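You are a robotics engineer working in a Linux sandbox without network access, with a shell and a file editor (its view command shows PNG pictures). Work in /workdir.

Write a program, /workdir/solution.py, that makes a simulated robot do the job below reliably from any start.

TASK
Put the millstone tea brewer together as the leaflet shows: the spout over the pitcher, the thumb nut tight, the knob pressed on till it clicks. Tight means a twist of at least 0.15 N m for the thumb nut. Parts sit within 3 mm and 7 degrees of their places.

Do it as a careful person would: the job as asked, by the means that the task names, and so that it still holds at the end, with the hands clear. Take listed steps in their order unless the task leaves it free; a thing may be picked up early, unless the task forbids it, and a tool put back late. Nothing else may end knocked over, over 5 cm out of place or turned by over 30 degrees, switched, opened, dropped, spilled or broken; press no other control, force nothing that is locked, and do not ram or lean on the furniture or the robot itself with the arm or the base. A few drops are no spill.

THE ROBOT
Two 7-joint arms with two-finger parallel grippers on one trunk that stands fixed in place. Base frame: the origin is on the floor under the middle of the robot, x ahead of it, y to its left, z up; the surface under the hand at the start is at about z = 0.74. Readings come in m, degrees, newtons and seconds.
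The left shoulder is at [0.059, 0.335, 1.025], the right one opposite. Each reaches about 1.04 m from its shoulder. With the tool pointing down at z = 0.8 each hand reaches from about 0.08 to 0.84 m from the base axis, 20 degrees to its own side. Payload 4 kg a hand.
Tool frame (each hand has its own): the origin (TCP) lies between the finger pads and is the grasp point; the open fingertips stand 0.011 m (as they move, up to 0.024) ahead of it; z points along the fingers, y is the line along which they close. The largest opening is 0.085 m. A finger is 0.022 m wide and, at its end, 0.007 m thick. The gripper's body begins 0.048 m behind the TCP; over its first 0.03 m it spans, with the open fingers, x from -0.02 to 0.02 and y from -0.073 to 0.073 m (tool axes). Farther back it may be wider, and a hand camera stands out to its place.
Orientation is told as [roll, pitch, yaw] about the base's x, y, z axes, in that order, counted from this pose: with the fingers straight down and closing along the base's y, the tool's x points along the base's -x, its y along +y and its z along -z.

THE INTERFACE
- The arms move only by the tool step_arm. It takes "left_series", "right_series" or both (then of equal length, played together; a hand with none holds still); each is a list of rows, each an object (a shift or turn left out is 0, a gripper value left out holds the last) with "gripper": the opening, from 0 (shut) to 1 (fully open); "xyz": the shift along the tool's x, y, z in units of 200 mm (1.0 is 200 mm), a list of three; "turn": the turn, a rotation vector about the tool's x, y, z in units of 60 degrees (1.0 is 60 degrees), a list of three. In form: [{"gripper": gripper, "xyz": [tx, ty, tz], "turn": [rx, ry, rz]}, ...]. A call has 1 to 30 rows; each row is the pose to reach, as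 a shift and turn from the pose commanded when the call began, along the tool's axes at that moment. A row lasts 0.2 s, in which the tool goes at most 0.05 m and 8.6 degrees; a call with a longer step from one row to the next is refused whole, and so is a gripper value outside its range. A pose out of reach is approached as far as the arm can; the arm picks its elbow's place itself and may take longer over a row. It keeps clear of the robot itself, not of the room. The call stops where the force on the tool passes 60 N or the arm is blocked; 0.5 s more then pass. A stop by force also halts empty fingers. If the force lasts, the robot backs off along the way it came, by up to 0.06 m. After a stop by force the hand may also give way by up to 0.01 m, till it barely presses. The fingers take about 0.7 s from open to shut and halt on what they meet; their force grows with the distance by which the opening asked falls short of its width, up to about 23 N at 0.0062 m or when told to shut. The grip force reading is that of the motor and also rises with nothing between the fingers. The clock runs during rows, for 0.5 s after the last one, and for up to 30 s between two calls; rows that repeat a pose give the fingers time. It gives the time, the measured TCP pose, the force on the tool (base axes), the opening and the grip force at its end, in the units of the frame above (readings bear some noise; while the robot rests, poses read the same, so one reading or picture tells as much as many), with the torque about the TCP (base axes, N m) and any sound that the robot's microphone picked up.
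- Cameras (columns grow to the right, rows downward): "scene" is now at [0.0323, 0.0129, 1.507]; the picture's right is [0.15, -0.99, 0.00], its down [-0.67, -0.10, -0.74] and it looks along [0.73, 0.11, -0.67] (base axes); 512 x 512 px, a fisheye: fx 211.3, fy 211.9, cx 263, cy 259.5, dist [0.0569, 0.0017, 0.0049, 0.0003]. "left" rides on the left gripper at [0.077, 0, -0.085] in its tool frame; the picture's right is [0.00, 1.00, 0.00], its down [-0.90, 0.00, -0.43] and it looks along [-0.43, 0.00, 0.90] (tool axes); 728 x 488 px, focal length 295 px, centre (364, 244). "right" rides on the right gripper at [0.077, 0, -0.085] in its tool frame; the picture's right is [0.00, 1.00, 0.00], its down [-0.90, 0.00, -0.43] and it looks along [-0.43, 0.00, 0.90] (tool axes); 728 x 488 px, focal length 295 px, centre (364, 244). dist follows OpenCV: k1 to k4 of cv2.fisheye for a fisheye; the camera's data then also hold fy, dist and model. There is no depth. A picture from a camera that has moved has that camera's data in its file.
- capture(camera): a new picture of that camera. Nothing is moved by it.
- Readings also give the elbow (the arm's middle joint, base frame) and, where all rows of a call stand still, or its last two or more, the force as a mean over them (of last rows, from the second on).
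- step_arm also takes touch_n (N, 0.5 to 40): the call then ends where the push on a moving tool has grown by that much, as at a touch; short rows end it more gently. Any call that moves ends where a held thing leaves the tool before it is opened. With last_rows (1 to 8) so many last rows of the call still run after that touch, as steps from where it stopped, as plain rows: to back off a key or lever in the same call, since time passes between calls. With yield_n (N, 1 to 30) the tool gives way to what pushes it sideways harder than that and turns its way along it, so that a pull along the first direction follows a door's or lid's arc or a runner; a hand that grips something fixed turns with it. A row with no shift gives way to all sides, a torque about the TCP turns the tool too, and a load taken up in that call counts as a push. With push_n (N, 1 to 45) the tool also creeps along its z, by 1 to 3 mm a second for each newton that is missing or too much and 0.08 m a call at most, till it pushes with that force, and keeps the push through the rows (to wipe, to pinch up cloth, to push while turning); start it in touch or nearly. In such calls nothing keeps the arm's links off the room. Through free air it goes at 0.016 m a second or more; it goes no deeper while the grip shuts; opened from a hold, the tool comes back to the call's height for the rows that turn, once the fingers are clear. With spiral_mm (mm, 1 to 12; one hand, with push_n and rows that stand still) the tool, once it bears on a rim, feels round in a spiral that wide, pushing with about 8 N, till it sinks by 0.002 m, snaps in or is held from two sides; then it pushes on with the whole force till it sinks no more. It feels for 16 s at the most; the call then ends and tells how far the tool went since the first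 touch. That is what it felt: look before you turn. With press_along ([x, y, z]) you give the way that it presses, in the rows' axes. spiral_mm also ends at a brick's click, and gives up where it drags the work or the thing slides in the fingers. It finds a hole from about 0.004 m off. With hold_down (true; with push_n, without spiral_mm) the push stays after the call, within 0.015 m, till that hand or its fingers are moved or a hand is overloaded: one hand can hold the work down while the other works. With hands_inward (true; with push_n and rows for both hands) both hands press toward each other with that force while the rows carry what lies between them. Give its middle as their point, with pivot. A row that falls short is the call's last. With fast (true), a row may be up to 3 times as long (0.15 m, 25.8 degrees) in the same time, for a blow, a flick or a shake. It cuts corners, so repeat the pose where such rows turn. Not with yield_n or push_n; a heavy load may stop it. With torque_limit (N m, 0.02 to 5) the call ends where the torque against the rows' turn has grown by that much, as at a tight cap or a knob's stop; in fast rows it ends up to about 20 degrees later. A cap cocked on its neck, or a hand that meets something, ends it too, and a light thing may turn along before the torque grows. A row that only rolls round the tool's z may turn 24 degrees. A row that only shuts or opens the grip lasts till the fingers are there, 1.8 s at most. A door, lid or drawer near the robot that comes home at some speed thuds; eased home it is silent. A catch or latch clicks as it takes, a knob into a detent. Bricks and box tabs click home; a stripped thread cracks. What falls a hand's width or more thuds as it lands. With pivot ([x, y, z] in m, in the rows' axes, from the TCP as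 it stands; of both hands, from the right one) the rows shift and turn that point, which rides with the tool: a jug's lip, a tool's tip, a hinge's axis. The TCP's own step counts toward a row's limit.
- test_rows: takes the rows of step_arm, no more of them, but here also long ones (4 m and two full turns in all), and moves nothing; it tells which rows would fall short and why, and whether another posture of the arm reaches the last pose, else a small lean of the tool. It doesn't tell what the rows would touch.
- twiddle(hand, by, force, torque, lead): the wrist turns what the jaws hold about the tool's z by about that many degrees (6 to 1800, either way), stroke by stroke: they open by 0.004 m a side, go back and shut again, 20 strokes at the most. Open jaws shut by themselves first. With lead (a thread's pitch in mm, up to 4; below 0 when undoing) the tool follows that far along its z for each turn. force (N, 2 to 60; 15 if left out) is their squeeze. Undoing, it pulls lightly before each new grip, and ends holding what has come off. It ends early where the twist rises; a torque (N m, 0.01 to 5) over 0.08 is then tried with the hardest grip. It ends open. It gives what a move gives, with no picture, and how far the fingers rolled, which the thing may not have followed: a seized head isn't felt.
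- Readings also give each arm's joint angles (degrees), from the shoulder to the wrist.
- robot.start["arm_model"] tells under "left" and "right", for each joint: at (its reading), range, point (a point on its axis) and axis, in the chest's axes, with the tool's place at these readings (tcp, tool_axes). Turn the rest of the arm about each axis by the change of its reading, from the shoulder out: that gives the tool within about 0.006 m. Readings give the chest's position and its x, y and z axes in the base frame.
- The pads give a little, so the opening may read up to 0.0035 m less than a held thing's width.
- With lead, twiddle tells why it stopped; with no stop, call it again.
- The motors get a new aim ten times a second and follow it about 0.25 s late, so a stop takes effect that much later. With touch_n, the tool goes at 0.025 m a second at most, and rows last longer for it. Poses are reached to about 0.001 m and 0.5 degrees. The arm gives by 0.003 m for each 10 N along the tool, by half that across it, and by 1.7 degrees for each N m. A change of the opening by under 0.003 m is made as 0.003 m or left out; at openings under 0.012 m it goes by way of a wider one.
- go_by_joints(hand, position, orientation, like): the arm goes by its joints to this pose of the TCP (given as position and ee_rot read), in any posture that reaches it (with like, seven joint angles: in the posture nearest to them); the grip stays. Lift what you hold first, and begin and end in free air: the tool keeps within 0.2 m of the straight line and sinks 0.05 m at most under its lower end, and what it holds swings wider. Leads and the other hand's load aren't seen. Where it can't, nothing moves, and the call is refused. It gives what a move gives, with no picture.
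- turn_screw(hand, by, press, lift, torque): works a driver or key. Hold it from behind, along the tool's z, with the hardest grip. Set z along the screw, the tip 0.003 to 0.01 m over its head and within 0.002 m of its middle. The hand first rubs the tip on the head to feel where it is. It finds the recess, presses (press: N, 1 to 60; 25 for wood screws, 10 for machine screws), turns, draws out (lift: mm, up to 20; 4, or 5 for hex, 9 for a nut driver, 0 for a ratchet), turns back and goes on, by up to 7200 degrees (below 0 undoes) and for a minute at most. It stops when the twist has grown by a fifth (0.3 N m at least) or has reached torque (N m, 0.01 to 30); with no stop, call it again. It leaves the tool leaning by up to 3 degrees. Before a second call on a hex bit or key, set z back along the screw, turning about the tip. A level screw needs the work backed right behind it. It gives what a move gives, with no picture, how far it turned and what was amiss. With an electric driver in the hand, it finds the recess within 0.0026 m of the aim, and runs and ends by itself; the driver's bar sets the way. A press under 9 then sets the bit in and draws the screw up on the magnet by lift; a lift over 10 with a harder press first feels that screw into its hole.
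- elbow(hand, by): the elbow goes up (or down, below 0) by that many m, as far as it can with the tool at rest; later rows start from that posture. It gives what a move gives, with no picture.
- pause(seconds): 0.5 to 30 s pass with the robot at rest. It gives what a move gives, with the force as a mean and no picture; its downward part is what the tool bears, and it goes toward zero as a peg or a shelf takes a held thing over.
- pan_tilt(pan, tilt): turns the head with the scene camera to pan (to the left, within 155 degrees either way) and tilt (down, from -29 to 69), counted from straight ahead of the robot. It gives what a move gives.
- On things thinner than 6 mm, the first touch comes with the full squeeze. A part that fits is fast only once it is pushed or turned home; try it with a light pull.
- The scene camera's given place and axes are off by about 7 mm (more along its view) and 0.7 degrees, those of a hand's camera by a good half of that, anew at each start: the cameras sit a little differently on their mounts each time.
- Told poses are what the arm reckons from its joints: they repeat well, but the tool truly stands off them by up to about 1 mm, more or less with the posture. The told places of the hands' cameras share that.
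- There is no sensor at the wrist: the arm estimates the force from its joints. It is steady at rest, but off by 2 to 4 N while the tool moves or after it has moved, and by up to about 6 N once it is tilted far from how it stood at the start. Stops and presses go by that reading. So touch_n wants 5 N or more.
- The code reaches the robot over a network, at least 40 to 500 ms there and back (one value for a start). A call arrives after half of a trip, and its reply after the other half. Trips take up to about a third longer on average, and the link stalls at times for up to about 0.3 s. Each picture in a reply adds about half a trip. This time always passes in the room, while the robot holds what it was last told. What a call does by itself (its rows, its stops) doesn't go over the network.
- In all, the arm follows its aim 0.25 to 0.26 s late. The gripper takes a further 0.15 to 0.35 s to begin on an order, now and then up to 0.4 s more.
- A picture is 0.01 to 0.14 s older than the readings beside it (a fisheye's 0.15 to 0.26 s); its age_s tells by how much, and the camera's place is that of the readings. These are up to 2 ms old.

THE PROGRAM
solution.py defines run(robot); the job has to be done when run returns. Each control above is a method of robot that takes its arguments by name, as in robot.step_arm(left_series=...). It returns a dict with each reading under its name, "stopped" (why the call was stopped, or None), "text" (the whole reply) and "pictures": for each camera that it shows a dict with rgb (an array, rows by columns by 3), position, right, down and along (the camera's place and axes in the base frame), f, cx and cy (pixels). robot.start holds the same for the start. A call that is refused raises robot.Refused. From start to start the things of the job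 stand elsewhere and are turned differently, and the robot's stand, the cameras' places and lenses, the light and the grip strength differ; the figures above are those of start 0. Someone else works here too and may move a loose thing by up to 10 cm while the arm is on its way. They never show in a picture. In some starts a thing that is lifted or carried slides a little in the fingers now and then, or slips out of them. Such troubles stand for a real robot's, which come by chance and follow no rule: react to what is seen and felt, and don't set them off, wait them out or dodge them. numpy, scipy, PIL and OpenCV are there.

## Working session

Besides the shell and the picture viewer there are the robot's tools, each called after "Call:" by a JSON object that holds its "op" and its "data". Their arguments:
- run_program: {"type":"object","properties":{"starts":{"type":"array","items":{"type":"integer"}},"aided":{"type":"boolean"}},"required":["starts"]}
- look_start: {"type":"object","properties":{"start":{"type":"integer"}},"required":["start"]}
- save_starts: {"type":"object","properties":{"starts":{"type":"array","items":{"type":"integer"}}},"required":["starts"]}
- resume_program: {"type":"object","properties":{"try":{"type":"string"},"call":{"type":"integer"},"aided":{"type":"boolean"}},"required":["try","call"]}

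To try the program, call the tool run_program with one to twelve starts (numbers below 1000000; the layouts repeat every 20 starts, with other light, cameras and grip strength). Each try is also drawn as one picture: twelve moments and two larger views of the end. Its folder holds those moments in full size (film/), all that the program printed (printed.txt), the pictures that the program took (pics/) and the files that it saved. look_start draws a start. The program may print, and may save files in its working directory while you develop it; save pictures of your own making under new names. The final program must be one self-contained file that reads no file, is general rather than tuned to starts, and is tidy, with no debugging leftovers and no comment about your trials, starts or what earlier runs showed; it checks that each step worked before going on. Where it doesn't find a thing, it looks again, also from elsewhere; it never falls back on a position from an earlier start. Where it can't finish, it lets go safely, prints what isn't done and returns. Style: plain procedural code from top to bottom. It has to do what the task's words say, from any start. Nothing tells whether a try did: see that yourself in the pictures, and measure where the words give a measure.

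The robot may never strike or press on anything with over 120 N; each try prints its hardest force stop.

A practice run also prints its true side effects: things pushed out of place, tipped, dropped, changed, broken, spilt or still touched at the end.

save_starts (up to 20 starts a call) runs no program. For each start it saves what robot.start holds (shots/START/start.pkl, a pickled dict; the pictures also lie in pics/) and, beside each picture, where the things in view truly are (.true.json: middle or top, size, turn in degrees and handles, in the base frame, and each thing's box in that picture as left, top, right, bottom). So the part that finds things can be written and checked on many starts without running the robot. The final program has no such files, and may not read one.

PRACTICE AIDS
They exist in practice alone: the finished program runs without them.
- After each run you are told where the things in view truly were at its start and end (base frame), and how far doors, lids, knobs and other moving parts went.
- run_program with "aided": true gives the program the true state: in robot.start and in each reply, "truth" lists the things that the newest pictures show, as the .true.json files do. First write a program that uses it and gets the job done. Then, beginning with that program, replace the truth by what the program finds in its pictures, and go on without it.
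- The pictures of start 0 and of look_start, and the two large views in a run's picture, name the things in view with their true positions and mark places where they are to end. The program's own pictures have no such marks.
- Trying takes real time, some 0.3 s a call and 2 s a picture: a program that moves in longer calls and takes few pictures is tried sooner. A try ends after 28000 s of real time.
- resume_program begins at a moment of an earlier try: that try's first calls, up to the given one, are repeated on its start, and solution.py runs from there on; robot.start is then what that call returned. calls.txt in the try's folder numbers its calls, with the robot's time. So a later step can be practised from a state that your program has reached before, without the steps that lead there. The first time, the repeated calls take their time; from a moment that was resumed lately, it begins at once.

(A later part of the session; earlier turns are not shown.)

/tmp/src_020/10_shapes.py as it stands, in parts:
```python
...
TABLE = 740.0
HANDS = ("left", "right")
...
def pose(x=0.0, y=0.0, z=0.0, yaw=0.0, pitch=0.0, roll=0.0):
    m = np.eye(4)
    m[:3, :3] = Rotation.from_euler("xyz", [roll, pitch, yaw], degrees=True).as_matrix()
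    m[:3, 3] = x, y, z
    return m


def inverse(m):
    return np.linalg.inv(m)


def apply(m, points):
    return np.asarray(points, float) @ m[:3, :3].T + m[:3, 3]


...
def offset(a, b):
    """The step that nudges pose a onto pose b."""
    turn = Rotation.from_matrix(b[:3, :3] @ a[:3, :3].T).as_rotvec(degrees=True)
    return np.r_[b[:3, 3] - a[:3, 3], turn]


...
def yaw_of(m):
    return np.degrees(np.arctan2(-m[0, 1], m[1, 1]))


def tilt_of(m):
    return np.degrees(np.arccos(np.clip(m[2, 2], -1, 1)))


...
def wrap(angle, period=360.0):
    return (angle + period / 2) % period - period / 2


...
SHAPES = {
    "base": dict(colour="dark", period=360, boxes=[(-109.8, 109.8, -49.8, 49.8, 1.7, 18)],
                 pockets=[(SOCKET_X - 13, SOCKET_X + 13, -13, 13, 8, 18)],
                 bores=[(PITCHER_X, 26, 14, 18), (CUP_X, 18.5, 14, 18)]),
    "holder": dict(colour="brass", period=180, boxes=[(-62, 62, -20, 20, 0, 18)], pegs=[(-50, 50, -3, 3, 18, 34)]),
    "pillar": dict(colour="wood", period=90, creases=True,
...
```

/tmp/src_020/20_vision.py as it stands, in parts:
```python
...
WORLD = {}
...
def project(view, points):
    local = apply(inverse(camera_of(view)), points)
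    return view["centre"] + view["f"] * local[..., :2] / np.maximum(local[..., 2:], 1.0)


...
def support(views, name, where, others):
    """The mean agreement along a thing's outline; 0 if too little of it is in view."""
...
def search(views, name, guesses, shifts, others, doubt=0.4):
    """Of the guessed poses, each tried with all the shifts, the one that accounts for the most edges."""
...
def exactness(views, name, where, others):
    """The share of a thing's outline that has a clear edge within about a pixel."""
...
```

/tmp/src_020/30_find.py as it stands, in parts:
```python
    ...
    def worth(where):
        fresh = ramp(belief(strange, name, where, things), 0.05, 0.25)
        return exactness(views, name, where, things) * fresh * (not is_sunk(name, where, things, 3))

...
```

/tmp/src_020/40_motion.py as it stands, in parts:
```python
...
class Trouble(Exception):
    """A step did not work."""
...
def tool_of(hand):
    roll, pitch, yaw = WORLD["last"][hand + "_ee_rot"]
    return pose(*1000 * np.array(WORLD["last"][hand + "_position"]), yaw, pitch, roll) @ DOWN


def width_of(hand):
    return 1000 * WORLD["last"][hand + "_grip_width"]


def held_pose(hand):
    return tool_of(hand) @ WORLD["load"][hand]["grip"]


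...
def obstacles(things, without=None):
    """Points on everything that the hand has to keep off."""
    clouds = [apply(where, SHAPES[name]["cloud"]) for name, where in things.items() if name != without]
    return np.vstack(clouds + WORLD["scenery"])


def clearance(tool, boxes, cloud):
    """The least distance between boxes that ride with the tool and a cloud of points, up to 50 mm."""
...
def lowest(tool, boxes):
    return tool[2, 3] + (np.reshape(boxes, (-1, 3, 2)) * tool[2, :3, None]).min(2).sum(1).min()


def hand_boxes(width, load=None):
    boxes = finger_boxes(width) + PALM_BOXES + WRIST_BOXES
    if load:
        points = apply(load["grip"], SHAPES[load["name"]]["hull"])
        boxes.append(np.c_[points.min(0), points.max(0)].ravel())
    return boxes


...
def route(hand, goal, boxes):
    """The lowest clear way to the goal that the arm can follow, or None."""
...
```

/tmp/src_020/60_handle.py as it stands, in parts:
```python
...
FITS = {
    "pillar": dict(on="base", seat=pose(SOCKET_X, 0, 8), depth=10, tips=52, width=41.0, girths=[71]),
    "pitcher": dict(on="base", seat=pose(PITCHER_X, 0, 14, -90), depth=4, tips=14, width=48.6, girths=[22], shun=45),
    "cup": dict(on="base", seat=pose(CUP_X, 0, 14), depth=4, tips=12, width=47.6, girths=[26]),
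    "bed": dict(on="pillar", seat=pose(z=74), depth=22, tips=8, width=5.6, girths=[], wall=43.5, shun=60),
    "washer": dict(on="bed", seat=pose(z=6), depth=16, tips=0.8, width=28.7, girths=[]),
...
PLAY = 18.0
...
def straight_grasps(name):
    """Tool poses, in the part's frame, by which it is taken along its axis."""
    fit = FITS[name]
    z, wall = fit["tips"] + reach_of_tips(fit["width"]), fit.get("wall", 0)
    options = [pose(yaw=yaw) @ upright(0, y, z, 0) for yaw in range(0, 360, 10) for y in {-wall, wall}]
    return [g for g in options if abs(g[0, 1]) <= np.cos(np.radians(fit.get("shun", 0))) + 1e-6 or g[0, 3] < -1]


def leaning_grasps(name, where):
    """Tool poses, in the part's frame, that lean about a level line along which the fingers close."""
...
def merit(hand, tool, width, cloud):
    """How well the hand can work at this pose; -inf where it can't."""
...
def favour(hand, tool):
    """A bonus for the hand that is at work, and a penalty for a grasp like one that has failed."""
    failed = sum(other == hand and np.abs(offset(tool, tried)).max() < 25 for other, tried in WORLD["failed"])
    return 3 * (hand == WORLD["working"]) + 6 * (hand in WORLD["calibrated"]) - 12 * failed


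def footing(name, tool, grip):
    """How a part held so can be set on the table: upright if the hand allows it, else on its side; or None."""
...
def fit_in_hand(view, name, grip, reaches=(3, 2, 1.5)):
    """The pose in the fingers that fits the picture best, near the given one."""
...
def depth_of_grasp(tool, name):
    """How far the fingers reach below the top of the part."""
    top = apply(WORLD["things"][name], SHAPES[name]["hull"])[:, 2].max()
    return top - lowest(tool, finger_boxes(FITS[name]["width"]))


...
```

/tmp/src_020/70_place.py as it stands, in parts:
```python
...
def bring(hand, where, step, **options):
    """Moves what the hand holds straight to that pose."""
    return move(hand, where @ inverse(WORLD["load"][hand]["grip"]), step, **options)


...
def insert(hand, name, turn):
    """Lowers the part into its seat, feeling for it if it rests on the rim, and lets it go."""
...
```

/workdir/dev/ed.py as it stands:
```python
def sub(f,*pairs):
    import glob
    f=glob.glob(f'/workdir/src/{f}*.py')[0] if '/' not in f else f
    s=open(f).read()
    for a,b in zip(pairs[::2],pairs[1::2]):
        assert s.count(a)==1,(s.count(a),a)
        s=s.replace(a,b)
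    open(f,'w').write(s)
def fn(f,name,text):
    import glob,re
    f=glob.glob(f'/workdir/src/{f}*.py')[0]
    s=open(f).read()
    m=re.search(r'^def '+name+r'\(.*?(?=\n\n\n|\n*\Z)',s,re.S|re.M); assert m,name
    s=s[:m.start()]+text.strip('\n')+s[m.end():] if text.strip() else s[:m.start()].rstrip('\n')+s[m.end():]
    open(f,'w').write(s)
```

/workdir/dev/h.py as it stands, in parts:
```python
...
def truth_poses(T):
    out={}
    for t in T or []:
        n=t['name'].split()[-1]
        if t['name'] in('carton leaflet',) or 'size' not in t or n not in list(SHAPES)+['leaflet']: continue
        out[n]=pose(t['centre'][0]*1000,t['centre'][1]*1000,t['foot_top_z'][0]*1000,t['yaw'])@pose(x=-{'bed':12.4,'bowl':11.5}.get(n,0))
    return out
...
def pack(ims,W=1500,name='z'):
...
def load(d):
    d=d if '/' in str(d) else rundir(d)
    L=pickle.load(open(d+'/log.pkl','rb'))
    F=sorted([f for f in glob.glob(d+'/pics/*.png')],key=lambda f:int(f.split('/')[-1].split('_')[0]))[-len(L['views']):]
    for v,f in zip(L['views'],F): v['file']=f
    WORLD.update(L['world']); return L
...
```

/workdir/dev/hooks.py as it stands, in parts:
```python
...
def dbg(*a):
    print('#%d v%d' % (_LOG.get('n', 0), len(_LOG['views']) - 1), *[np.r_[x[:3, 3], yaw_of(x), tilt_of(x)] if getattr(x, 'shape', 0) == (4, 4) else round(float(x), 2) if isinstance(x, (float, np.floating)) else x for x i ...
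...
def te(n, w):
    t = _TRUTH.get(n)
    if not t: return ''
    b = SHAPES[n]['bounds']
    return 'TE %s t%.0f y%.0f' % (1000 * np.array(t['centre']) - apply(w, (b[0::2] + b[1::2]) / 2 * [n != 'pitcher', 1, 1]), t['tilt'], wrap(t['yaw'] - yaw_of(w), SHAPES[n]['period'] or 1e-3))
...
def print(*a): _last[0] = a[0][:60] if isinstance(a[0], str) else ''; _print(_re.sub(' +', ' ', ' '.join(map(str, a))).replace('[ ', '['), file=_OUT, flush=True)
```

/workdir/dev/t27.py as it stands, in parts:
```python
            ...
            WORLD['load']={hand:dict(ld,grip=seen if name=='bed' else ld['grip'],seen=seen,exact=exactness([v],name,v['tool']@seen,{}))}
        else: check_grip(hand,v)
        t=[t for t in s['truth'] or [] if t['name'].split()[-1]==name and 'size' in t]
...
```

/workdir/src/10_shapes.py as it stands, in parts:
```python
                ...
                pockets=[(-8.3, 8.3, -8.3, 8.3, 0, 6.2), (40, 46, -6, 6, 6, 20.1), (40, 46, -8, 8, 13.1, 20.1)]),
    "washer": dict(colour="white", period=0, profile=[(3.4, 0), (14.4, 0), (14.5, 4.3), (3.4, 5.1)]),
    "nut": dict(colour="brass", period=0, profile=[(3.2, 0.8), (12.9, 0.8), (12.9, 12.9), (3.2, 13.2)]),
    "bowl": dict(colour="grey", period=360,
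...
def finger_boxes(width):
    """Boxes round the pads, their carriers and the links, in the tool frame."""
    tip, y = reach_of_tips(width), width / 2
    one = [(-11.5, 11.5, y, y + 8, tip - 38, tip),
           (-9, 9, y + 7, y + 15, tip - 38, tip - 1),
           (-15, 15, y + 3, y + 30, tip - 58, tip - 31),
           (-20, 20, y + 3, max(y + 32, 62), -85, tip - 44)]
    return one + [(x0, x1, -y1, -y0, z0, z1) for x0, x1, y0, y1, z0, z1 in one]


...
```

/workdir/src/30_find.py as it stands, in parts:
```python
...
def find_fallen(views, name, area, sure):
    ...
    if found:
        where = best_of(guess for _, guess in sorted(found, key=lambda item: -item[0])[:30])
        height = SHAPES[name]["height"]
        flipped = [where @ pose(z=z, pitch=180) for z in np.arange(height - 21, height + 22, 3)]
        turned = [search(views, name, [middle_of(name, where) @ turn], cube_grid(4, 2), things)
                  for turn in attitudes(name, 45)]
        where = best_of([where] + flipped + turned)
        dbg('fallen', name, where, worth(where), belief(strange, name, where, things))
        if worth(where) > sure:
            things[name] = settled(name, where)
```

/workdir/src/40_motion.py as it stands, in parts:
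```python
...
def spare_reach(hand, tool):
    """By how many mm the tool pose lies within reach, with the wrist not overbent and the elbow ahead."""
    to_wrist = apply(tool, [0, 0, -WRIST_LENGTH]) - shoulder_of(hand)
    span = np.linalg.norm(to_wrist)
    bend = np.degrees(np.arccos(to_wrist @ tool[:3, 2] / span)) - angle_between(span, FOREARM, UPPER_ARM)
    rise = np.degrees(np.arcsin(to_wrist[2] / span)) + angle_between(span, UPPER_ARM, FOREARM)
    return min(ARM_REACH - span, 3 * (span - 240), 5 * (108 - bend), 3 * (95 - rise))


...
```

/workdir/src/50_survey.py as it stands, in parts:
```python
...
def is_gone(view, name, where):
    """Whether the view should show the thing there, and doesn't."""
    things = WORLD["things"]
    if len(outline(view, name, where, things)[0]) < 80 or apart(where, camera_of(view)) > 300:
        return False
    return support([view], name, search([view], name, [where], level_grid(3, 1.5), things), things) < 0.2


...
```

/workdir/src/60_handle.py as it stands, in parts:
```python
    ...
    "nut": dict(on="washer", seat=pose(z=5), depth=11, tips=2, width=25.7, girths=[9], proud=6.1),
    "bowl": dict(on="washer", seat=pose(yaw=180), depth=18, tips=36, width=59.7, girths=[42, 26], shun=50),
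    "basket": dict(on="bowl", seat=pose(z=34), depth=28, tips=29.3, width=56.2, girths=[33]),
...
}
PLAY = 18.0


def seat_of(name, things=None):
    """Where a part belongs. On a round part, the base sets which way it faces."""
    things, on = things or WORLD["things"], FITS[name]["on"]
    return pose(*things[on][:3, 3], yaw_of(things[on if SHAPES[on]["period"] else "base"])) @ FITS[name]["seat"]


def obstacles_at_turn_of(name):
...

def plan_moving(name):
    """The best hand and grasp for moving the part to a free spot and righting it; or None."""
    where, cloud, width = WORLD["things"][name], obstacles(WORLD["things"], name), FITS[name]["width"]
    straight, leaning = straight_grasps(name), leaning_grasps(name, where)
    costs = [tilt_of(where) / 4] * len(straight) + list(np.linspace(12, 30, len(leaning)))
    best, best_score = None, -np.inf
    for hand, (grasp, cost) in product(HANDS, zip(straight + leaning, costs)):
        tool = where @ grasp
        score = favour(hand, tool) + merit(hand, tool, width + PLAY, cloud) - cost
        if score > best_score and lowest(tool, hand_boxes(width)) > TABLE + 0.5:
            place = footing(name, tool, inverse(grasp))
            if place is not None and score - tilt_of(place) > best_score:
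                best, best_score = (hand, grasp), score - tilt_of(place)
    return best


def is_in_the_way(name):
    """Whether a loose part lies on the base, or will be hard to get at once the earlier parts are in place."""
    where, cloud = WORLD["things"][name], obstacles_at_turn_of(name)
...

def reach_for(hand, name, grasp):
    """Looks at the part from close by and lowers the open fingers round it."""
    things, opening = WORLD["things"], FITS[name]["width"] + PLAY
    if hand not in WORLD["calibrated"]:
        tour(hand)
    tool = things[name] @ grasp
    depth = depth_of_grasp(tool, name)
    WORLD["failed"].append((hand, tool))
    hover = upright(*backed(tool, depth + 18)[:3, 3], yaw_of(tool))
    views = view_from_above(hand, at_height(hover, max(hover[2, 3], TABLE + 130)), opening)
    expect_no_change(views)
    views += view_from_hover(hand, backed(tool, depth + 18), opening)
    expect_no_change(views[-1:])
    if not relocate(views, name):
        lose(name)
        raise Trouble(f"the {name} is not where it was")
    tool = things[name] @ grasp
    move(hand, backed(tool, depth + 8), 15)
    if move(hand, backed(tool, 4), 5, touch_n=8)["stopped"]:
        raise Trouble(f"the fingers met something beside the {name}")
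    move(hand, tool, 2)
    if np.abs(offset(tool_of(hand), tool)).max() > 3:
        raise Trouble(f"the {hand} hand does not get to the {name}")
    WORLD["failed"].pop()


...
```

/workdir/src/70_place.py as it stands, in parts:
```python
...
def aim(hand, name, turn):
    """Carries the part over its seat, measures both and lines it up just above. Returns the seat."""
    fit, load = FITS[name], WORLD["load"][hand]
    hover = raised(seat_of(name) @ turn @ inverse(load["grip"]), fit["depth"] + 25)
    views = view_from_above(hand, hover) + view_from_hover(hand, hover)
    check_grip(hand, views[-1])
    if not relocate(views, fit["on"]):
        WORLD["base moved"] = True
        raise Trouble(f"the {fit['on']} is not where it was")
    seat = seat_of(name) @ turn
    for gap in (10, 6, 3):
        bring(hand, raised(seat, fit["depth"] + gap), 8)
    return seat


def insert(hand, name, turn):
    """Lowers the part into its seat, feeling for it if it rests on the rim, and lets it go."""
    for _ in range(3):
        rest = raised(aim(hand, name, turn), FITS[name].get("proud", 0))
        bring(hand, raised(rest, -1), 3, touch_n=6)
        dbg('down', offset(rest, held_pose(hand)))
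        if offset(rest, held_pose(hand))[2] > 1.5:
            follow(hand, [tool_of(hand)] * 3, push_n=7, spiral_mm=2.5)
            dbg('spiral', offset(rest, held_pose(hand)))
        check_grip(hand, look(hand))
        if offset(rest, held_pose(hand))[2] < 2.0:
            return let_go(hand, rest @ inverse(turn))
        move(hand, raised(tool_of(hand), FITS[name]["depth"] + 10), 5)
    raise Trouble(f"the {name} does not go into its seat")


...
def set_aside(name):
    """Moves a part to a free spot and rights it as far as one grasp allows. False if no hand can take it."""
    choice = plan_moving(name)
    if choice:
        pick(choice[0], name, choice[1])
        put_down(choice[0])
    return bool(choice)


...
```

```bash
cd /workdir && sed -n '/MARK bowl/,/MARK handle/p' runs/020_start25/dbg.txt | cut -c1-170; echo; sed -n '/MARK bowl/,/MARK basket/p' runs/020_start37/dbg.txt | cut -c1-190; echo;  sed -n '/MARK pitcher/,/MARK cup/p' runs/020_start48/dbg.txt | cut -c1-190; echo; sed -n '/MARK pillar/,/MARK washer/p' runs/020_start50/dbg.txt | cut -c1-190
```

```text
#369 v74 MARK bowl 695.8
#378 v76 relocate bowl [492.2 -86.3 740.1 -84.2 0. ] 0.79 [0.2 -0.1 0.1] TE [0.6 0.7 -0.1] t0 y0
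#384 v77 grip bowl 59.7 [-0.1 -0.2 -0.1 -0.2 -0. -0.2] [-0.1 0.1 0.4 -0.2 -0. -0.2] 0.48 [492.2 -86.3 794.8 55.8 180. ]
#394 v79 check bowl 59.7 [-0.2 0.3 -0.2 -0.1 -0.3 0.4] 1.79 0.43 0.5 TE [0.7 -0.5 -0.2] t0 y-0
#394 v79 relocate washer [464.5 207.6 828. -88.3 0. ] 0.8 [-0.8 -0.5 -0. ] TE [0.5 1.4 -0.5] t0 y0
#398 v79 down [0.4 0.5 0.4 -0.1 -0.2 0.1]
#400 v80 check bowl 59.7 [-0.2 0.2 -0.2 0. -0.3 0.1] 1.12 0.45 0.52 TE [-0.1 0.4 -0.4] t0 y-1
#408 v82 inspect bowl [0.3 0.1 0.3 -0.4 0.1 -0.3] 0.79 TE [-0.7 0.7 -0.2] t0 y-0
#408 v82 relocate bowl [464.9 207.9 828.1 91.1 0. ] 0.79 [0. 0.3 -0. ] TE [-0.7 0.6 -0.1] t0 y-0
#408 v82 MARK basket 750.4
#416 v84 relocate basket [300.1 25.5 740. -0.3 0. ] 0.75 [0.3 0. -0. ] TE [-0.1 0.5 -0.6] t0 y0
#422 v85 grip basket 56.8 [-0.1 -0.2 -0.2 0.2 -0.3 -0. ] [0.1 -0.1 0.2 0.1 0.3 -0. ] 0.47 [300.1 25.5 788.9 119.7 180. ]
#431 v87 check basket 56.8 [0. -0.1 0.2 -0. 0.1 -0. ] 0.51 0.49 0.53 TE [-0.1 -0.2 -0.1] t0 y-0
#431 v87 relocate bowl [464.8 207.8 828.1 91.3 0. ] 0.78 [-0.1 -0.1 0.2] TE [-0.6 0.7 -0.1] t0 y-0
#435 v87 down [0.3 -0.8 0.1 -0.1 -0. -0.1]
#437 v88 check basket 56.8 [-0.1 0.2 0.3 -0.1 -0.2 -0. ] 0.74 0.4 0.41 TE [-0.1 -0.1 -0.6] t0 y0
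#445 v90 inspect basket [1.2 -1.3 0.8 -0.8 -0.9 0. ] 0.76 TE [-0.7 0.3 -1.3] t0 y-0
#445 v90 relocate basket [465.4 207. 862.1 91.3 0. ] 0.75 [-0.6 0.5 -0. ] TE [-0.4 0. -0.6] t0 y-0
#445 v90 MARK lid 796.5
#453 v92 relocate lid [380.5 -126.7 739.9 1.9 0. ] 0.64 [0.4 0.1 0. ] TE [0.5 0.7 0.1] t0 y-0
#459 v93 grip lid 58.0 [-0.2 -0.3 0.8 -0.2 -0.1 0. ] [-0.1 0.1 0. -0.6 -0.2 0. ] 0.59 [380.5 -126.7 767.7 111.9 180. ]
#468 v95 check lid 58.0 [-0.2 0.3 0. -0.2 0.1 -0. ] 0.9 0.48 0.57 TE [-0.3 0.1 0.3] t1 y-0
#468 v95 relocate basket [465.4 206.8 862.1 91.3 0. ] 0.76 [-0.1 -0.1 -0. ] TE [-0.4 0.2 -0.6] t0 y-0
#472 v95 down [0.6 -0.2 -0.1 -0. -0.1 0.2]
#474 v96 check lid 58.0 [0.3 0. -0.3 -0.1 0.2 -0. ] 0.32 0.54 0.56 TE [0.1 0.3 0.1] t1 y-0
#482 v98 inspect lid [1. -0.4 -0.1 0.2 -0.8 0. ] 0.71 TE [-0.2 0.6 0.1] t0 y0
#482 v98 relocate lid [466.3 206.4 891.9 -88.6 0. ] 0.7 [-0.1 -0. -0. ] TE [-0.3 0.6 0.1] t0 y-0
#482 v98 MARK handle 841.0

#393 v80 MARK bowl 630.0
#402 v82 relocate bowl [559.5 -121.5 740.1 -136.4 0. ] 0.76 [0.1 -0. 0.2] TE [-0.1 -0.6 -0.1] t0 y0
#408 v83 grip bowl 60.1 [0.5 -0. 0.5 -0. -0.4 -0.3] [-0.2 -0. 0.5 0. -0.3 -0.1] 0.41 [559.5 -121.5 794.9 -116.4 180. ]
#417 v85 check bowl 60.1 [0. -0. -0.2 0. -0.2 0. ] 0.46 0.47 0.48 TE [0.2 0.2 -0.1] t0 y-0
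#417 v85 relocate washer [561.5 187.9 827.9 -88.8 0. ] 0.75 [-0.1 -0.1 0. ] TE [0.5 0.1 -0.4] t0 y0
#421 v85 down [0. 0.2 0.8 0. 0. 0.3]
#423 v86 check bowl 59.5 [-0.1 0.3 0.2 -0.1 -0.2 -4.6] 9.72 0.37 0.46 TE [-0.3 0.4 -0.7] t0 y5
#431 v88 inspect bowl [-0.1 0.1 0.4 -0.5 -0. 4.8] 0.84 TE [-0.2 0.3 -0.2] t0 y0
#431 v88 relocate bowl [561.4 188.4 828. 95.6 0. ] 0.84 [-0. 0.4 0.1] TE [-0.2 0.1 -0. ] t0 y0
#431 v88 MARK basket 675.6

#102 v20 MARK pitcher 148.3
#110 v22 relocate pitcher [503.4 325.3 740.2 -98. 0. ] 0.86 [-0. 0. 0.5] TE [0.6 0.7 -0.2] t0 y0
#116 v23 grip pitcher 48.5 [-0.2 -0.1 0.3 -0.4 0.2 -0.2] [-0.5 -0.1 -0.1 0.2 -0.8 -0.7] 0.4 [503.4 325.3 775.1 42. 180. ]
#121 v24 check pitcher 48.5 [0.4 -0.1 0.2 0.2 -0.1 -0.6] 2.09 0.27 0.4 TE [0.6 0.4 -0.4] t0 y-0
#134 v26 relocate pitcher [404.9 319.1 740.1 -92.2 0. ] 0.78 [-0.1 0.4 -2.2] TE [0.1 -0.1 -0.1] t0 y2
#140 v27 grip pitcher 48.0 [-0.8 -0. 0. -0. -0. -0.3] [0.1 0.1 -0.4 -0.1 -0.2 0. ] 0.34 [404.9 319.1 775.1 -132.2 180. ]
#149 v29 check pitcher 47.5 [0.7 -0.1 0. 0.1 0.2 0.4] 1.51 0.19 0.36 TE [1. -0.1 0.7] t0 y4
#149 v29 relocate base [386.9 134.1 740. -93.8 0. ] 0.82 [0.3 -0. 0.1] TE [0.1 -0.1 -0.8] t0 y-0
 #153 step_arm {'touch_n': 6} [0.3859, 0.1177, 0.789] [-1.5, -2.3, -1.0] [0.38, -0.25, 0.01] 0.0475 stopped in row 3 (left hand): touch
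#153 v29 down [-0.4 0. -0.1 -0.2 -0.1 0.2]
#155 v30 check pitcher 47.5 [1.2 0. -0.6 0.2 0.2 -0.5] 1.89 0.22 0.37 TE [0.6 -0.2 0.1] t0 y4
#163 v32 inspect pitcher [-0.1 -0. -1.1 -0. -0. 6.8] 0.68 TE [0.3 -1.1 1.1] t0 y-2
#179 v36 inspect pitcher [-0.6 -1.1 -1.5 -0.3 0.4 6.9] 0.72 TE [0.6 -0.2 1.5] t0 y-2
the pitcher does not sit right; trying again
#188 v38 relocate pitcher [385. 117. 752.6 -176.1 0.5] 0.67 [-0.2 -0.1 0.8] TE [0.8 -0.2 1.4] t0 y-3
#194 v39 grip pitcher 48.0 [-0.6 -0.1 -0.1 -0.1 0. -0.3] [0.7 -0.1 -1.6 0.4 0.3 0.6] 0.35 [385.3 117.2 787.6 -136.1 179.5]
#203 v41 check pitcher 48.0 [0.3 -0.3 -0.4 -0.1 -0.2 0.7] 1.88 0.27 0.32 TE [0.8 0.1 1.2] t1 y-3
#203 v41 relocate base [386.8 134.2 740. -93.8 0. ] 0.83 [-0.1 0.1 -0. ] TE [0.2 -0.2 -0.9] t0 y-0
#207 v41 down [-0.3 0.2 -1. 0.1 0.2 0.2]
#209 v42 check pitcher 48.0 [0.1 -0.2 0.1 0.1 -0.1 0.8] 1.4 0.29 0.35 TE [1.4 0.4 1.3] t0 y-3
#217 v44 inspect pitcher [0.8 0.4 -1.7 0.6 -1.4 -1.5] 0.63 TE [1. 0.6 1.7] t0 y-2
#217 v44 relocate pitcher [386.8 118.9 754. 174.2 0. ] 0.66 [0.2 0.3 -0.6] TE [0.2 0.1 -0. ] t0 y-1
#217 v44 MARK cup 297.4

#40 v8 MARK pillar 42.8
#49 v10 relocate pillar [661. 75.5 740. 45.8 0. ] 0.72 [-0.6 0.1 -0.5] TE [0. -0.5 0. ] t0 y-1
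#55 v11 grip pillar 40.2 [-0.4 0.3 0.1 -0.2 0. 0.8] [-0.1 -0.1 0.3 0.1 0. -0.2] 0.53 [661. 75.5 814.3 35.8 180. ]
#64 v13 SLIDE? [-0.1 6.2 -1.9 -4.6 0. 2.4] 0.51 0.3
#64 v13 check pillar 40.2 [-0.1 6.2 -1.9 -4.6 0. 2.4] 12.23 0.15 0.51 TE [-2.7 0.4 1. ] t5 y0
#64 v13 relocate base [554.3 23.3 740.1 -83.6 0. ] 0.91 [-0. 0.1 0. ] TE [-0.3 -0.3 -1. ] t0 y-0
 #68 step_arm {'touch_n': 6} [0.5471, 0.086, 0.83] [0.2, 1.4, 1.4] [-0.07, 0.06, 0.11] 0.0402 stopped in row 4 (left hand): touch
#68 v13 down [-0.3 -0.3 9.3 0.2 -0.1 0.1]
 #69 step_arm {'push_n': 7, 'spiral_mm': 2.5} [0.5474, 0.0863, 0.8211] [0.1, 1.2, 0.6] [-0.11, 0.08, 0.0] 0.0402 the left tool went since the first touch: [0.0, 0.0004, -0.0087] | stopped in
#69 v13 spiral [0.6 -1.8 0.4 -1.2 -0.5 -1.3]
#71 v14 check pillar 40.2 [-1.8 0.9 0.2 -0.9 -1.4 -0.5] 3.17 0.34 0.49 TE [-0.5 0.9 -0.4] t0 y2
#79 v16 inspect pillar [0. -0.3 0.6 0.1 0.1 -2. ] 0.66 TE [-0.3 0.4 -0.6] t0 y3
#79 v16 relocate pillar [547.4 86.6 748.1 -85.3 0. ] 0.65 [0.2 -0. 0.2] TE [-0.4 0.4 -0.1] t0 y2
#79 v16 MARK pitcher 115.4
#87 v18 relocate pitcher [653.6 265.4 740. -133.6 0. ] 0.85 [-1.5 -0.8 -2.7] TE [0.4 -0.4 -0. ] t0 y-0
#93 v19 grip pitcher 48.4 [-0.1 0.1 0.7 0. -0. 1.3] [-0.3 -0.2 -0.1 0.4 -0.6 -0.4] 0.37 [653.6 265.4 775.1 26.4 180. ]
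#99 v20 SLIDE? [-6.3 -0.1 10. 0.1 -12.6 0.6] 0.3 0.11
#99 v20 check pitcher 48.0 [-6.3 -0.1 10. 0.1 -12.6 0.6] 36.69 0.1 0.3 TE [-1.9 9.6 -11.4] t44 y2
 #101 step_arm {'touch_n': 6} [0.4997, -0.1482, 0.7953] [0.0, 0.2, -1.9] [0.05, -0.19, -0.09] 0.048 stopped in row 4 (left hand): touch
the pitcher is not where it was; trying again
the pitcher is not where it was; trying again
#159 v33 relocate pitcher [445. -169.2 740. -66.2 0. ] 0.79 [0.1 -0. 0.7] TE [0. 0.2 -0. ] t0 y1
#165 v34 grip pitcher 48.8 [-1. 0. 0.1 -0. -0.4 0.7] [0.5 -0.1 -0.3 0.2 0.2 0.6] 0.3 [445. -169.2 775. 153.8 180. ]
#174 v36 check pitcher 48.8 [0.6 0.1 -0.1 -0.4 -0.6 -0.8] 3.73 0.18 0.37 TE [-0. -0.2 0.4] t0 y1
#174 v36 relocate base [554.1 23.1 740. -83.6 0. ] 0.91 [-0.3 -0.2 0. ] TE [-0.1 -0.1 -0.9] t0 y-0
#178 v36 down [0.8 -0.4 0.2 0. -0.2 0.1]
#180 v37 check pitcher 48.8 [-0.1 0.1 -0.3 -0. -0.1 -0.3] 0.99 0.34 0.37 TE [-0.5 0.1 -0.2] t1 y0
#188 v39 inspect pitcher [0.1 -0.3 0.2 0.4 -0.3 0.9] 0.71 TE [0.2 0.3 -0.2] t0 y1
#188 v39 relocate pitcher [555.8 6.8 754. -173. 0. ] 0.7 [-0.1 -0.1 -0.3] TE [0.2 0.2 0. ] t0 y1
#188 v39 MARK cup 259.0
#222 v47 relocate cup [636.6 -139.7 740. -0.2 0. ] 0.84 [0.2 0.1 0. ] TE [-0.6 0.7 0. ] t0 y0
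#228 v48 grip cup 46.0 [0.1 0.4 1.1 -0.1 0.2 -0.2] [-0.6 -0.1 0.5 0.2 -0.6 -0. ] 0.43 [636.6 -139.7 773.2 -100.2 180. ]
#237 v50 check cup 46.0 [-0.7 -0.1 0.5 0.1 -0. 0. ] 0.9 0.3 0.34 TE [-0.5 0.1 0.2] t0 y-0
#237 v50 relocate base [554.7 22.5 740. -83.7 0. ] 0.78 [-0.1 -0.1 -0.1] TE [-0.7 0.5 -0.9] t0 y-0
#241 v50 down [0.7 -0.1 -0. 0.1 -0.1 -0.3]
#243 v51 check cup 46.0 [0.6 -0. -0.5 -0. -0.1 -0. ] 0.9 0.29 0.36 TE [-0.2 0.2 0. ] t0 y0
#251 v53 inspect cup [1.7 0.8 1.3 2.7 -2.7 -0. ] 0.86 TE [-0.6 -0.1 -1.3] t0 y0
#251 v53 relocate cup [564.4 -57.4 754. -83.7 0. ] 0.87 [-0.8 -1.2 -0. ] TE [-0.4 0.4 -0. ] t0 y-0
#251 v53 MARK bed 332.5
#261 v55 relocate bed [476.6 224. 740. 77.1 0. ] 0.73 [-0.5 0.8 0.2] TE [-0.3 -0.7 -0. ] t0 y-0
#267 v56 grip bed 4.3 [-0. 0.3 -0. 0.2 0.1 0. ] [0.1 0. 0.2 0. 1.1 -0. ] 0.43 [519.8 229.4 772.4 -82.9 180. ]
#277 v58 check bed 4.3 [0.1 0.5 -0.6 -0.3 -1.4 0.2] 2.92 0.29 0.55 TE [-0.2 -0.4 -0.9] t1 y-0
#277 v58 relocate pillar [547.3 86.7 748. -90.4 0. ] 0.62 [-0.6 0.5 -6.7] TE [-0.3 0.3 -0. ] t0 y7
 #281 step_arm {'touch_n': 6} [0.5066, 0.0722, 0.859] [1.4, 0.1, -1.5] [0.0, 0.22, -0.08] 0.0043 stopped in row 10 (left hand): touch
#281 v58 down [-0.3 -0.3 5.2 0.1 -0.2 0.1]
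 #282 step_arm {'push_n': 7, 'spiral_mm': 2.5} [0.5045, 0.0693, 0.8516] [1.0, -0.1, -0.6] [0.06, 0.28, 0.1] 0.0043 the left tool went since the first touch: [-0.0022, -0.0024, -0.007] | stop
#282 v58 spiral [-0. -0. 3. 1.8 -6.6 3.2]
#284 v59 check bed 4.3 [0.3 -0. -0.3 0.7 -0.2 0.2] 1.34 0.42 0.55 TE [0.2 0.7 -0.5] t8 y0
#293 v61 check bed 4.3 [0. 0.2 0.2 -0.5 -0.4 -0.1] 1.59 0.5 0.56 TE [-0.5 0.8 -0.6] t1 y-0
#293 v61 relocate pillar [547.4 86.8 748. -87.5 0. ] 0.61 [0.1 0.1 2.9] TE [-0.4 0.2 -0. ] t0 y3
 #297 step_arm {'touch_n': 6} [0.5076, 0.0711, 0.8549] [0.8, 0.2, -0.1] [-0.02, -0.04, 0.1] 0.0043 stopped in row 9 (left hand): touch
#297 v61 down [-0.5 -0.2 0.9 -0.2 -0. 0.2]
#299 v62 check bed 4.3 [0.2 0.1 0.2 -0.2 0.1 0. ] 0.97 0.5 0.53 TE [0.4 0.3 -0. ] t1 y0
#307 v64 inspect bed [-0.3 -0.2 0.5 1. 0.1 -0. ] 0.79 TE [0.3 0.6 -0.3] t0 y-0
#307 v64 relocate bed [547.2 86.5 822.2 -87.6 0. ] 0.78 [0.1 -0.1 -0.1] TE [0.3 0.5 -0.2] t0 y-0
#307 v64 MARK washer 405.5
```

```bash
cd /workdir && cat > dev/t30.py <<'E'
exec(open('/workdir/dev/h.py').read())
out=[]
for d in sorted(glob.glob('runs/01[5-9]_*')+glob.glob('runs/020_*')):
    try: L=pickle.load(open(d+'/log.pkl','rb'))
    except: continue
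    V=[v for v in L['views'] if v['done'][-1:]==['cup'] and v['truth']]
    for v in V:
        T=truth_poses(v['truth'])
        if 'pillar' in T and 'base' in T: out.append((round(wrap(yaw_of(T['pillar'])-yaw_of(T['base']),90)),round(wrap(yaw_of(v['things']['pillar'])-yaw_of(T['base']),90)))); break
print(out)
L=load('runs/020_start50')
for n,c,a,r in L['calls']:
    if 93<=n<=101: print(n,c,r['left_position'],r['left_ee_rot'],r['right_position'],r['left_wrist_force'],r['right_wrist_force'],[(t['centre'],t['tilt']) for t in r.get('truth',[]) if 'pitcher' in t['name']])
pack([cv2.imread(L['views'][k]['file']) for k in (19,20)])
E
python3 dev/t30.py
```

```text
[(0, 0), (0, 1), (2, 1), (0, -1), (0, 0), (0, 0), (0, -1), (-1, -1), (0, 0), (1, 1), (1, 1), (-1, -2), (-1, 1), (0, 1), (1, 1), (0, -1), (-1, 0), (2, 3), (-1, -2), (0, -2), (-1, 3), (-1, -1), (0, 0), (0, 0), (1, 1), (1, 1), (0, 0), (1, 1), (-1, 0), (-1, 0), (1, 0), (-1, -1), (1, 0), (1, -1)]
94 step_arm [0.6544, 0.2654, 0.7921] [-0.1, 0.0, 26.3] [0.2179, -0.6111, 0.9601] [0.2, 1.4, 0.1] [1.6, 0.6, -1.0] [([0.654, 0.265, 0.78], 0)]
96 step_arm [0.5349, -0.0616, 0.8123] [-0.2, -0.2, 85.0] [0.2177, -0.6111, 0.9602] [-0.6, 0.3, 9.0] [0.3, 0.5, -0.6] [([0.536, -0.052, 0.789], 44)]
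97 step_arm [0.4981, -0.1524, 0.7943] [0.2, 0.0, 101.5] [0.2178, -0.6111, 0.9602] [-0.8, 1.7, 6.1] [-0.4, 0.1, -0.8] [([0.496, -0.143, 0.771], 44)]
98 pause [0.4981, -0.1527, 0.7942] [0.1, 0.0, 101.3] [0.2177, -0.6112, 0.9601] [-0.4, 1.1, 5.8] [-0.8, 0.0, -1.0] [([0.496, -0.143, 0.771], 44)]
100 step_arm [0.4994, -0.1481, 0.7952] [0.0, 12.6, 102.0] [0.2179, -0.6111, 0.9601] [-0.5, 1.5, 4.3] [-0.5, 0.5, -0.7] [([0.498, -0.144, 0.771], 32)]
101 step_arm [0.4997, -0.1482, 0.7953] [0.4, 12.5, 102.1] [0.2179, -0.6111, 0.9602] [0.0, 0.2, -1.9] [-0.3, 0.4, -0.7] [([0.498, -0.144, 0.771], 32)]
```

View /workdir/pics/z.png

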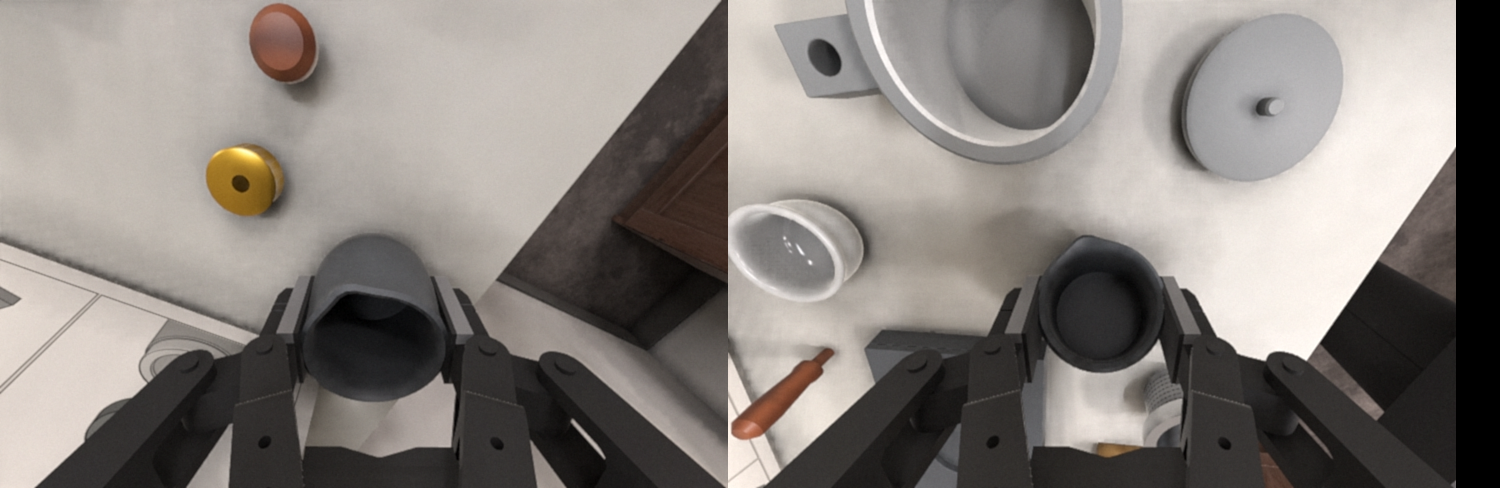

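```bash
cd /workdir && cat > dev/t30.py <<'E'
exec(open('/workdir/dev/h.py').read())
L=load('runs/020_start50')
v=L['views'][20]; WORLD['things']=v['things']; WORLD['load']=v['load']
T={}
for s in L['views'][:21]: T.update(truth_poses(s['truth']))
T2={}
for s in L['views'][21:30]: T2.update(truth_poses(s['truth']))
for n,w in v['things'].items(): print(n,w[:3,3],T[n][:2,3],T2.get(n,w*0)[:2,3])
R={n:r for n,c,a,r in L['calls']}
WORLD['last']=R[97]; goal=tool_of('left'); WORLD['last']=R[94]
in_reach=lambda *a:True
boxes=hand_boxes(48,v['load']['left'])
for m in route('left',goal,boxes): print(m[:3,3],round(yaw_of(m)),round(clearance(m,boxes,obstacles(v['things']))),end=' | ')
E
python3 dev/t30.py; sed -n 94,97p runs/020_start50/calls.txt | cut -c1-200
```

```text
base [554.32  23.3  740.  ] [554.  23.] [554.  23.]
holder [441.99  65.11 739.96] [442.  65.] [442.  65.]
washer [439.49 106.9  766.02] [440. 107.] [440. 107.]
nut [633.01 199.5  739.98] [633. 199.] [633. 199.]
cup [ 636.14 -139.52  739.98] [ 636. -139.] [ 636. -139.]
knob [584.86 199.66 740.01] [585. 199.] [585. 199.]
bowl [ 542.33 -236.53  740.4 ] [ 542.06 -236.55] [ 542.06 -236.55]
handle [652.15 -53.02 740.04] [652. -53.] [652. -53.]
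basket [424.59 -64.58 740.04] [424. -64.] [424. -64.]
bed [476.47 223.58 739.98] [476.21 222.92] [476.21 222.92]
lid [ 451.92 -237.88  740.02] [ 452. -238.] [ 452. -238.]
pillar [547.37  86.62 748.  ] [547.  87.] [547.  87.]
[654.4 265.4 808.1] 26 22 | [647.6  247.23 808.1 ] 30 19 | [640.81 229.07 808.1 ] 33 19 | [634.01 210.9  808.1 ] 36 18 | [627.22 192.74 808.1 ] 39 12 | [620.42 174.57 808.1 ] 43 16 | [613.63 156.41 808.1 ] 46 15 | [611.36 150.35 826.77] 47 33 | [609.1  144.3  845.43] 48 36 | [606.83 138.24 864.1 ] 49 31 | [603.43 129.16 876.1 ] 51 28 | [600.03 120.08 888.1 ] 52 31 | [593.24 101.91 896.1 ] 56 19 | [586.44  83.75 896.1 ] 59 18 | [579.65  65.58 896.1 ] 62 20 | [572.85  47.42 888.1 ] 66 15 | [566.06  29.25 888.1 ] 69 24 | [559.26  11.09 872.1 ] 72 27 | [557.     5.03 850.77] 73 29 | [554.73  -1.02 829.43] 74 36 | [552.47  -7.08 808.1 ] 75 14 | [545.67 -25.24 808.1 ] 79 14 | [538.87 -43.41 808.1 ] 82 14 | [532.08 -61.57 808.1 ] 85 14 | [525.28 -79.74 808.1 ] 88 14 | [518.49 -97.9  808.1 ] 92 14 | [ 511.69 -116.07  808.1 ] 95 14 | [ 504.9  -134.23  808.1 ] 98 21 | [ 498.1 -152.4  794.3] 102 31 | 94 134.9 s step_arm
95 138.3 s test_rows
96 143.7 s step_arm
97 145.4 s step_arm
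```

```bash
cd /workdir && python3 - <<'E'
import sys; sys.path.insert(0,'dev')
from ed import *
sub('10','''    "washer": dict(colour="white", period=0, profile=[(3.4, 0), (14.4, 0), (14.5, 4.3), (3.4, 5.1)]),
    "nut": dict(colour="brass", period=0, profile=[(3.2, 0.8), (12.9, 0.8), (12.9, 12.9), (3.2, 13.2)]),''',
'''    "washer": dict(colour="white", period=0, either_way_up=True,
                   profile=[(3.4, 0), (14.4, 0), (14.5, 4.3), (3.4, 5.1)]),
    "nut": dict(colour="brass", period=0, either_way_up=True,
                profile=[(3.2, 0), (12.9, 0.8), (12.9, 12.9), (3.2, 13.2)]),''',
'''           (-9, 9, y + 7, y + 15, tip - 38, tip - 1),''','''           (-7.5, 7.5, y + 7, y + 13, tip - 38, tip - 1),''')
sub('30','''        if worth(where) > sure:
''','''        if worth(where) > sure:
            if "either_way_up" in SHAPES[name] and tilt_of(where) > 90:
                where = where @ pose(z=height, pitch=180)
''')
sub('40','with the wrist not overbent and the elbow ahead','with the wrist neither straight nor overbent, the elbow ahead',
'5 * (108 - bend),','4 * (bend - 3), 5 * (108 - bend),')
sub('60','''    "bowl": dict(on="washer", seat=pose(yaw=180),''','''    "bowl": dict(on="nut", seat=pose(z=-5, yaw=180),''')
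fn('60','seat_of','''
def seat_of(name, things=None):
    """Where a part belongs. The base sets which way the parts face; the handle goes where the bowl's lug is."""
    things, on = things or WORLD["things"], FITS[name]["on"]
    return pose(*things[on][:3, 3], yaw_of(things["bowl" if name == "handle" else "base"])) @ FITS[name]["seat"]
''')
fn('60','plan_moving','''
def plan_moving(name):
    """The best hand and grasp for moving the part to a free spot and righting it; or None."""
    where, cloud, width = WORLD["things"][name], obstacles(WORLD["things"], name), FITS[name]["width"]
    leaning = leaning_grasps(name, where)
    options = [(grasp @ pose(x=x), tilt_of(where) / 4 + 2.5 * abs(x))
               for x in (0, 4, -4, 8, -8) for grasp in straight_grasps(name) if x == 0 or "wall" not in FITS[name]]
    options += zip(leaning, np.linspace(12, 30, len(leaning)))
    best, best_score = None, -np.inf
    for hand, (grasp, cost) in product(HANDS, options):
        tool = where @ grasp
        score = favour(hand, tool) + merit(hand, tool, width + LEAST_PLAY, cloud) - cost
        if score > best_score and lowest(tool, hand_boxes(width)) > TABLE + 0.5:
            place = footing(name, tool, inverse(grasp))
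            if place is not None and score - tilt_of(place) > best_score:
                best, best_score = (hand, grasp), score - tilt_of(place)
    return best
''')
sub('60','PLAY = 18.0','PLAY, LEAST_PLAY = 18.0, 6.0',
'''def reach_for(hand, name, grasp):''','''def opening_for(tool, name):
    """How wide the fingers can be open round the part without nearing its neighbours."""
    cloud, width = obstacles(WORLD["things"], name), FITS[name]["width"]
    boxes = hand_boxes(width)
    return width + np.clip(1.2 * clearance(tool, boxes, cloud[cloud[:, 2] > lowest(tool, boxes)]), LEAST_PLAY, PLAY)


def reach_for(hand, name, grasp):''',
'''    things, opening = WORLD["things"], FITS[name]["width"] + PLAY
''','''    things = WORLD["things"]
''','''    depth = depth_of_grasp(tool, name)
    WORLD["failed"]''','''    depth, opening = depth_of_grasp(tool, name), opening_for(tool, name)
    WORLD["failed"]''')
fn('60','check_grip','''
def slid_grips(view, name, grip):
    """The likeliest poses to which the part may have slid or swung between the pads."""
    tool = view["tool"]
    pivot = tool @ pose(*apply(grip, [0, 0, FITS[name]["girths"][0]])) if FITS[name]["girths"] else tool
    swings = [*product((0, -5, 5, -10, 10), (0, -3, 3, -6, 6)), *product((-16, 16, -24, 24, -33, 33, -43, 43), [0])]
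    shifts = np.array([x * tool[:3, 0] + z * tool[:3, 2] for x in range(-6, 7) for z in np.arange(-4, 18, 0.5)])
    guesses = [search([view], name, [pivot @ pose(pitch=pitch, roll=roll) @ inverse(pivot) @ tool @ grip], shifts, {}, 0.2)
               for pitch, roll in swings]
    guesses.sort(key=lambda guess: -support([view], name, guess, {}))
    return [fit_in_hand(view, name, inverse(tool) @ guess, (6, 4, 2, 1.5)) for guess in guesses[:10]]


def check_grip(hand, view):
    """Takes note if the part has slid in the fingers. One that has swung far has to be taken anew."""
    load, tool = WORLD["load"][hand], view["tool"]
    name, before = load["name"], load["seen"]

    def exact(grip):
        return exactness([view], name, tool @ grip, {})

    seen = fit_in_hand(view, name, before)
    if exact(seen) < 0.8 * load["exact"]:
        slid = max(slid_grips(view, name, before), key=exact)
        dbg('SLIDE?', offset(before, slid), exact(slid), exact(seen))
        if exact(slid) > exact(seen) + 0.11:
            seen = slid
    then, now = (project(view, apply(tool @ grip, SHAPES[name]["hull"])) for grip in (before, seen))
    dbg('check', name, width_of(hand), offset(before, seen), np.linalg.norm(now - then, axis=1).max(), exact(before), exact(seen), te(name, tool @ load['grip']))
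    if "wall" in FITS[name] or np.linalg.norm(now - then, axis=1).max() > 2.0:
        load.update(grip=seen @ inverse(before) @ load["grip"], seen=seen)
    if np.linalg.norm(offset(before, seen)[3:]) > 14:
        raise Trouble(f"the {name} has swung in the fingers")
''')
sub('70','''    seat = seat_of(name) @ turn
    for gap''','''    seat = seat_of(name) @ turn
    if name in ("basket", "lid"):
        seat = pose(*np.clip(offset(seat, WORLD["things"]["nut"])[:2], -0.5, 0.5)) @ seat
    for gap''',
'''        if offset(rest, held_pose(hand))[2] < 2.0:
''','''        miss = offset(rest, held_pose(hand))
        if miss[2] < 2.0:
            if name in ("pitcher", "bowl") and abs(miss[5]) > 1.5:
                bring(hand, rest, 2)
''')
E
cat dev/t27.py; python3 dev/t27.py runs/020_start50
```

```text
import sys,re; sys.path.insert(0,'/workdir/dev')
import h
from h import *
h.dbg=lambda *a: a[0]=='SLIDE?' and a[2]>a[3]+.03 and print('   ',d[5:],k,name,np.round(a[1],1),np.round([a[2],a[3],WORLD['load'][hand]['exact']],2)); h.te=lambda *a:''; h.width_of=lambda hand:0
R=[]
for d in sys.argv[1:]:
    try: L=load(d); L['views'][0]['load']
    except Exception as e: continue
    txt=open(d+'/dbg.txt').read()
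    for m in re.finditer(r'v(\d+) (grip|check) (\w+)',txt):
        k,kind,name=int(m[1]),m[2],m[3]; s=L['views'][k]; v=getview(s); hand=s['hand']
        if kind=='grip':
            ld=L['views'][k+1]['load'].get(hand) if k+1<len(L['views']) else None
            if not ld: continue
            v['held']={}
            seen=fit_in_hand(v,name,ld['grip'])
            WORLD['load']={hand:dict(ld,grip=seen if name=='bed' else ld['grip'],seen=seen,exact=exactness([v],name,v['tool']@seen,{}))}
        else: check_grip(hand,v)
        t=[t for t in s['truth'] or [] if t['name'].split()[-1]==name and 'size' in t]
        if not t: continue
        t=t[0]; w=v['tool']@WORLD['load'][hand]['grip']; b=SHAPES[name]['bounds']
        e=1000*np.array(t['centre'])-apply(w,(b[0::2]+b[1::2])/2*[name!='pitcher',1,1])
        e=np.r_[e@v['tool'][:3,:3],t['tilt']-tilt_of(w),wrap(t['yaw']-yaw_of(w),SHAPES[name]['period'] or 1e-3)]
        if kind=='check':
            R.append((name,e))
            if np.abs(e[:3]).max()>1.9 or np.abs(e[3:]).max()>3.3: print(d[5:],k,name,np.round(e,1),t['tilt'])
for n in PARTS:
    E=np.array([e for m,e in R if m==n]); print(n,len(E),np.sqrt((E**2).mean(0)))
    020_start50 13 pillar [-0.1  6.2 -2.  -4.7 -0.   0.7] [0.51 0.3  0.53]
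    020_start50 20 pitcher [-20.5   0.    0.6   0.1 -42.5   0.3] [0.31 0.11 0.37]Traceback (most recent call last):
  File "/workdir/dev/t27.py", line 18, in <module>
    else: check_grip(hand,v)
          ~~~~~~~~~~^^^^^^^^
  File "/workdir/src/60_handle.py", line 272, in check_grip
    raise Trouble(f"the {name} has swung in the fingers")
h.Trouble: the pitcher has swung in the fingers
```

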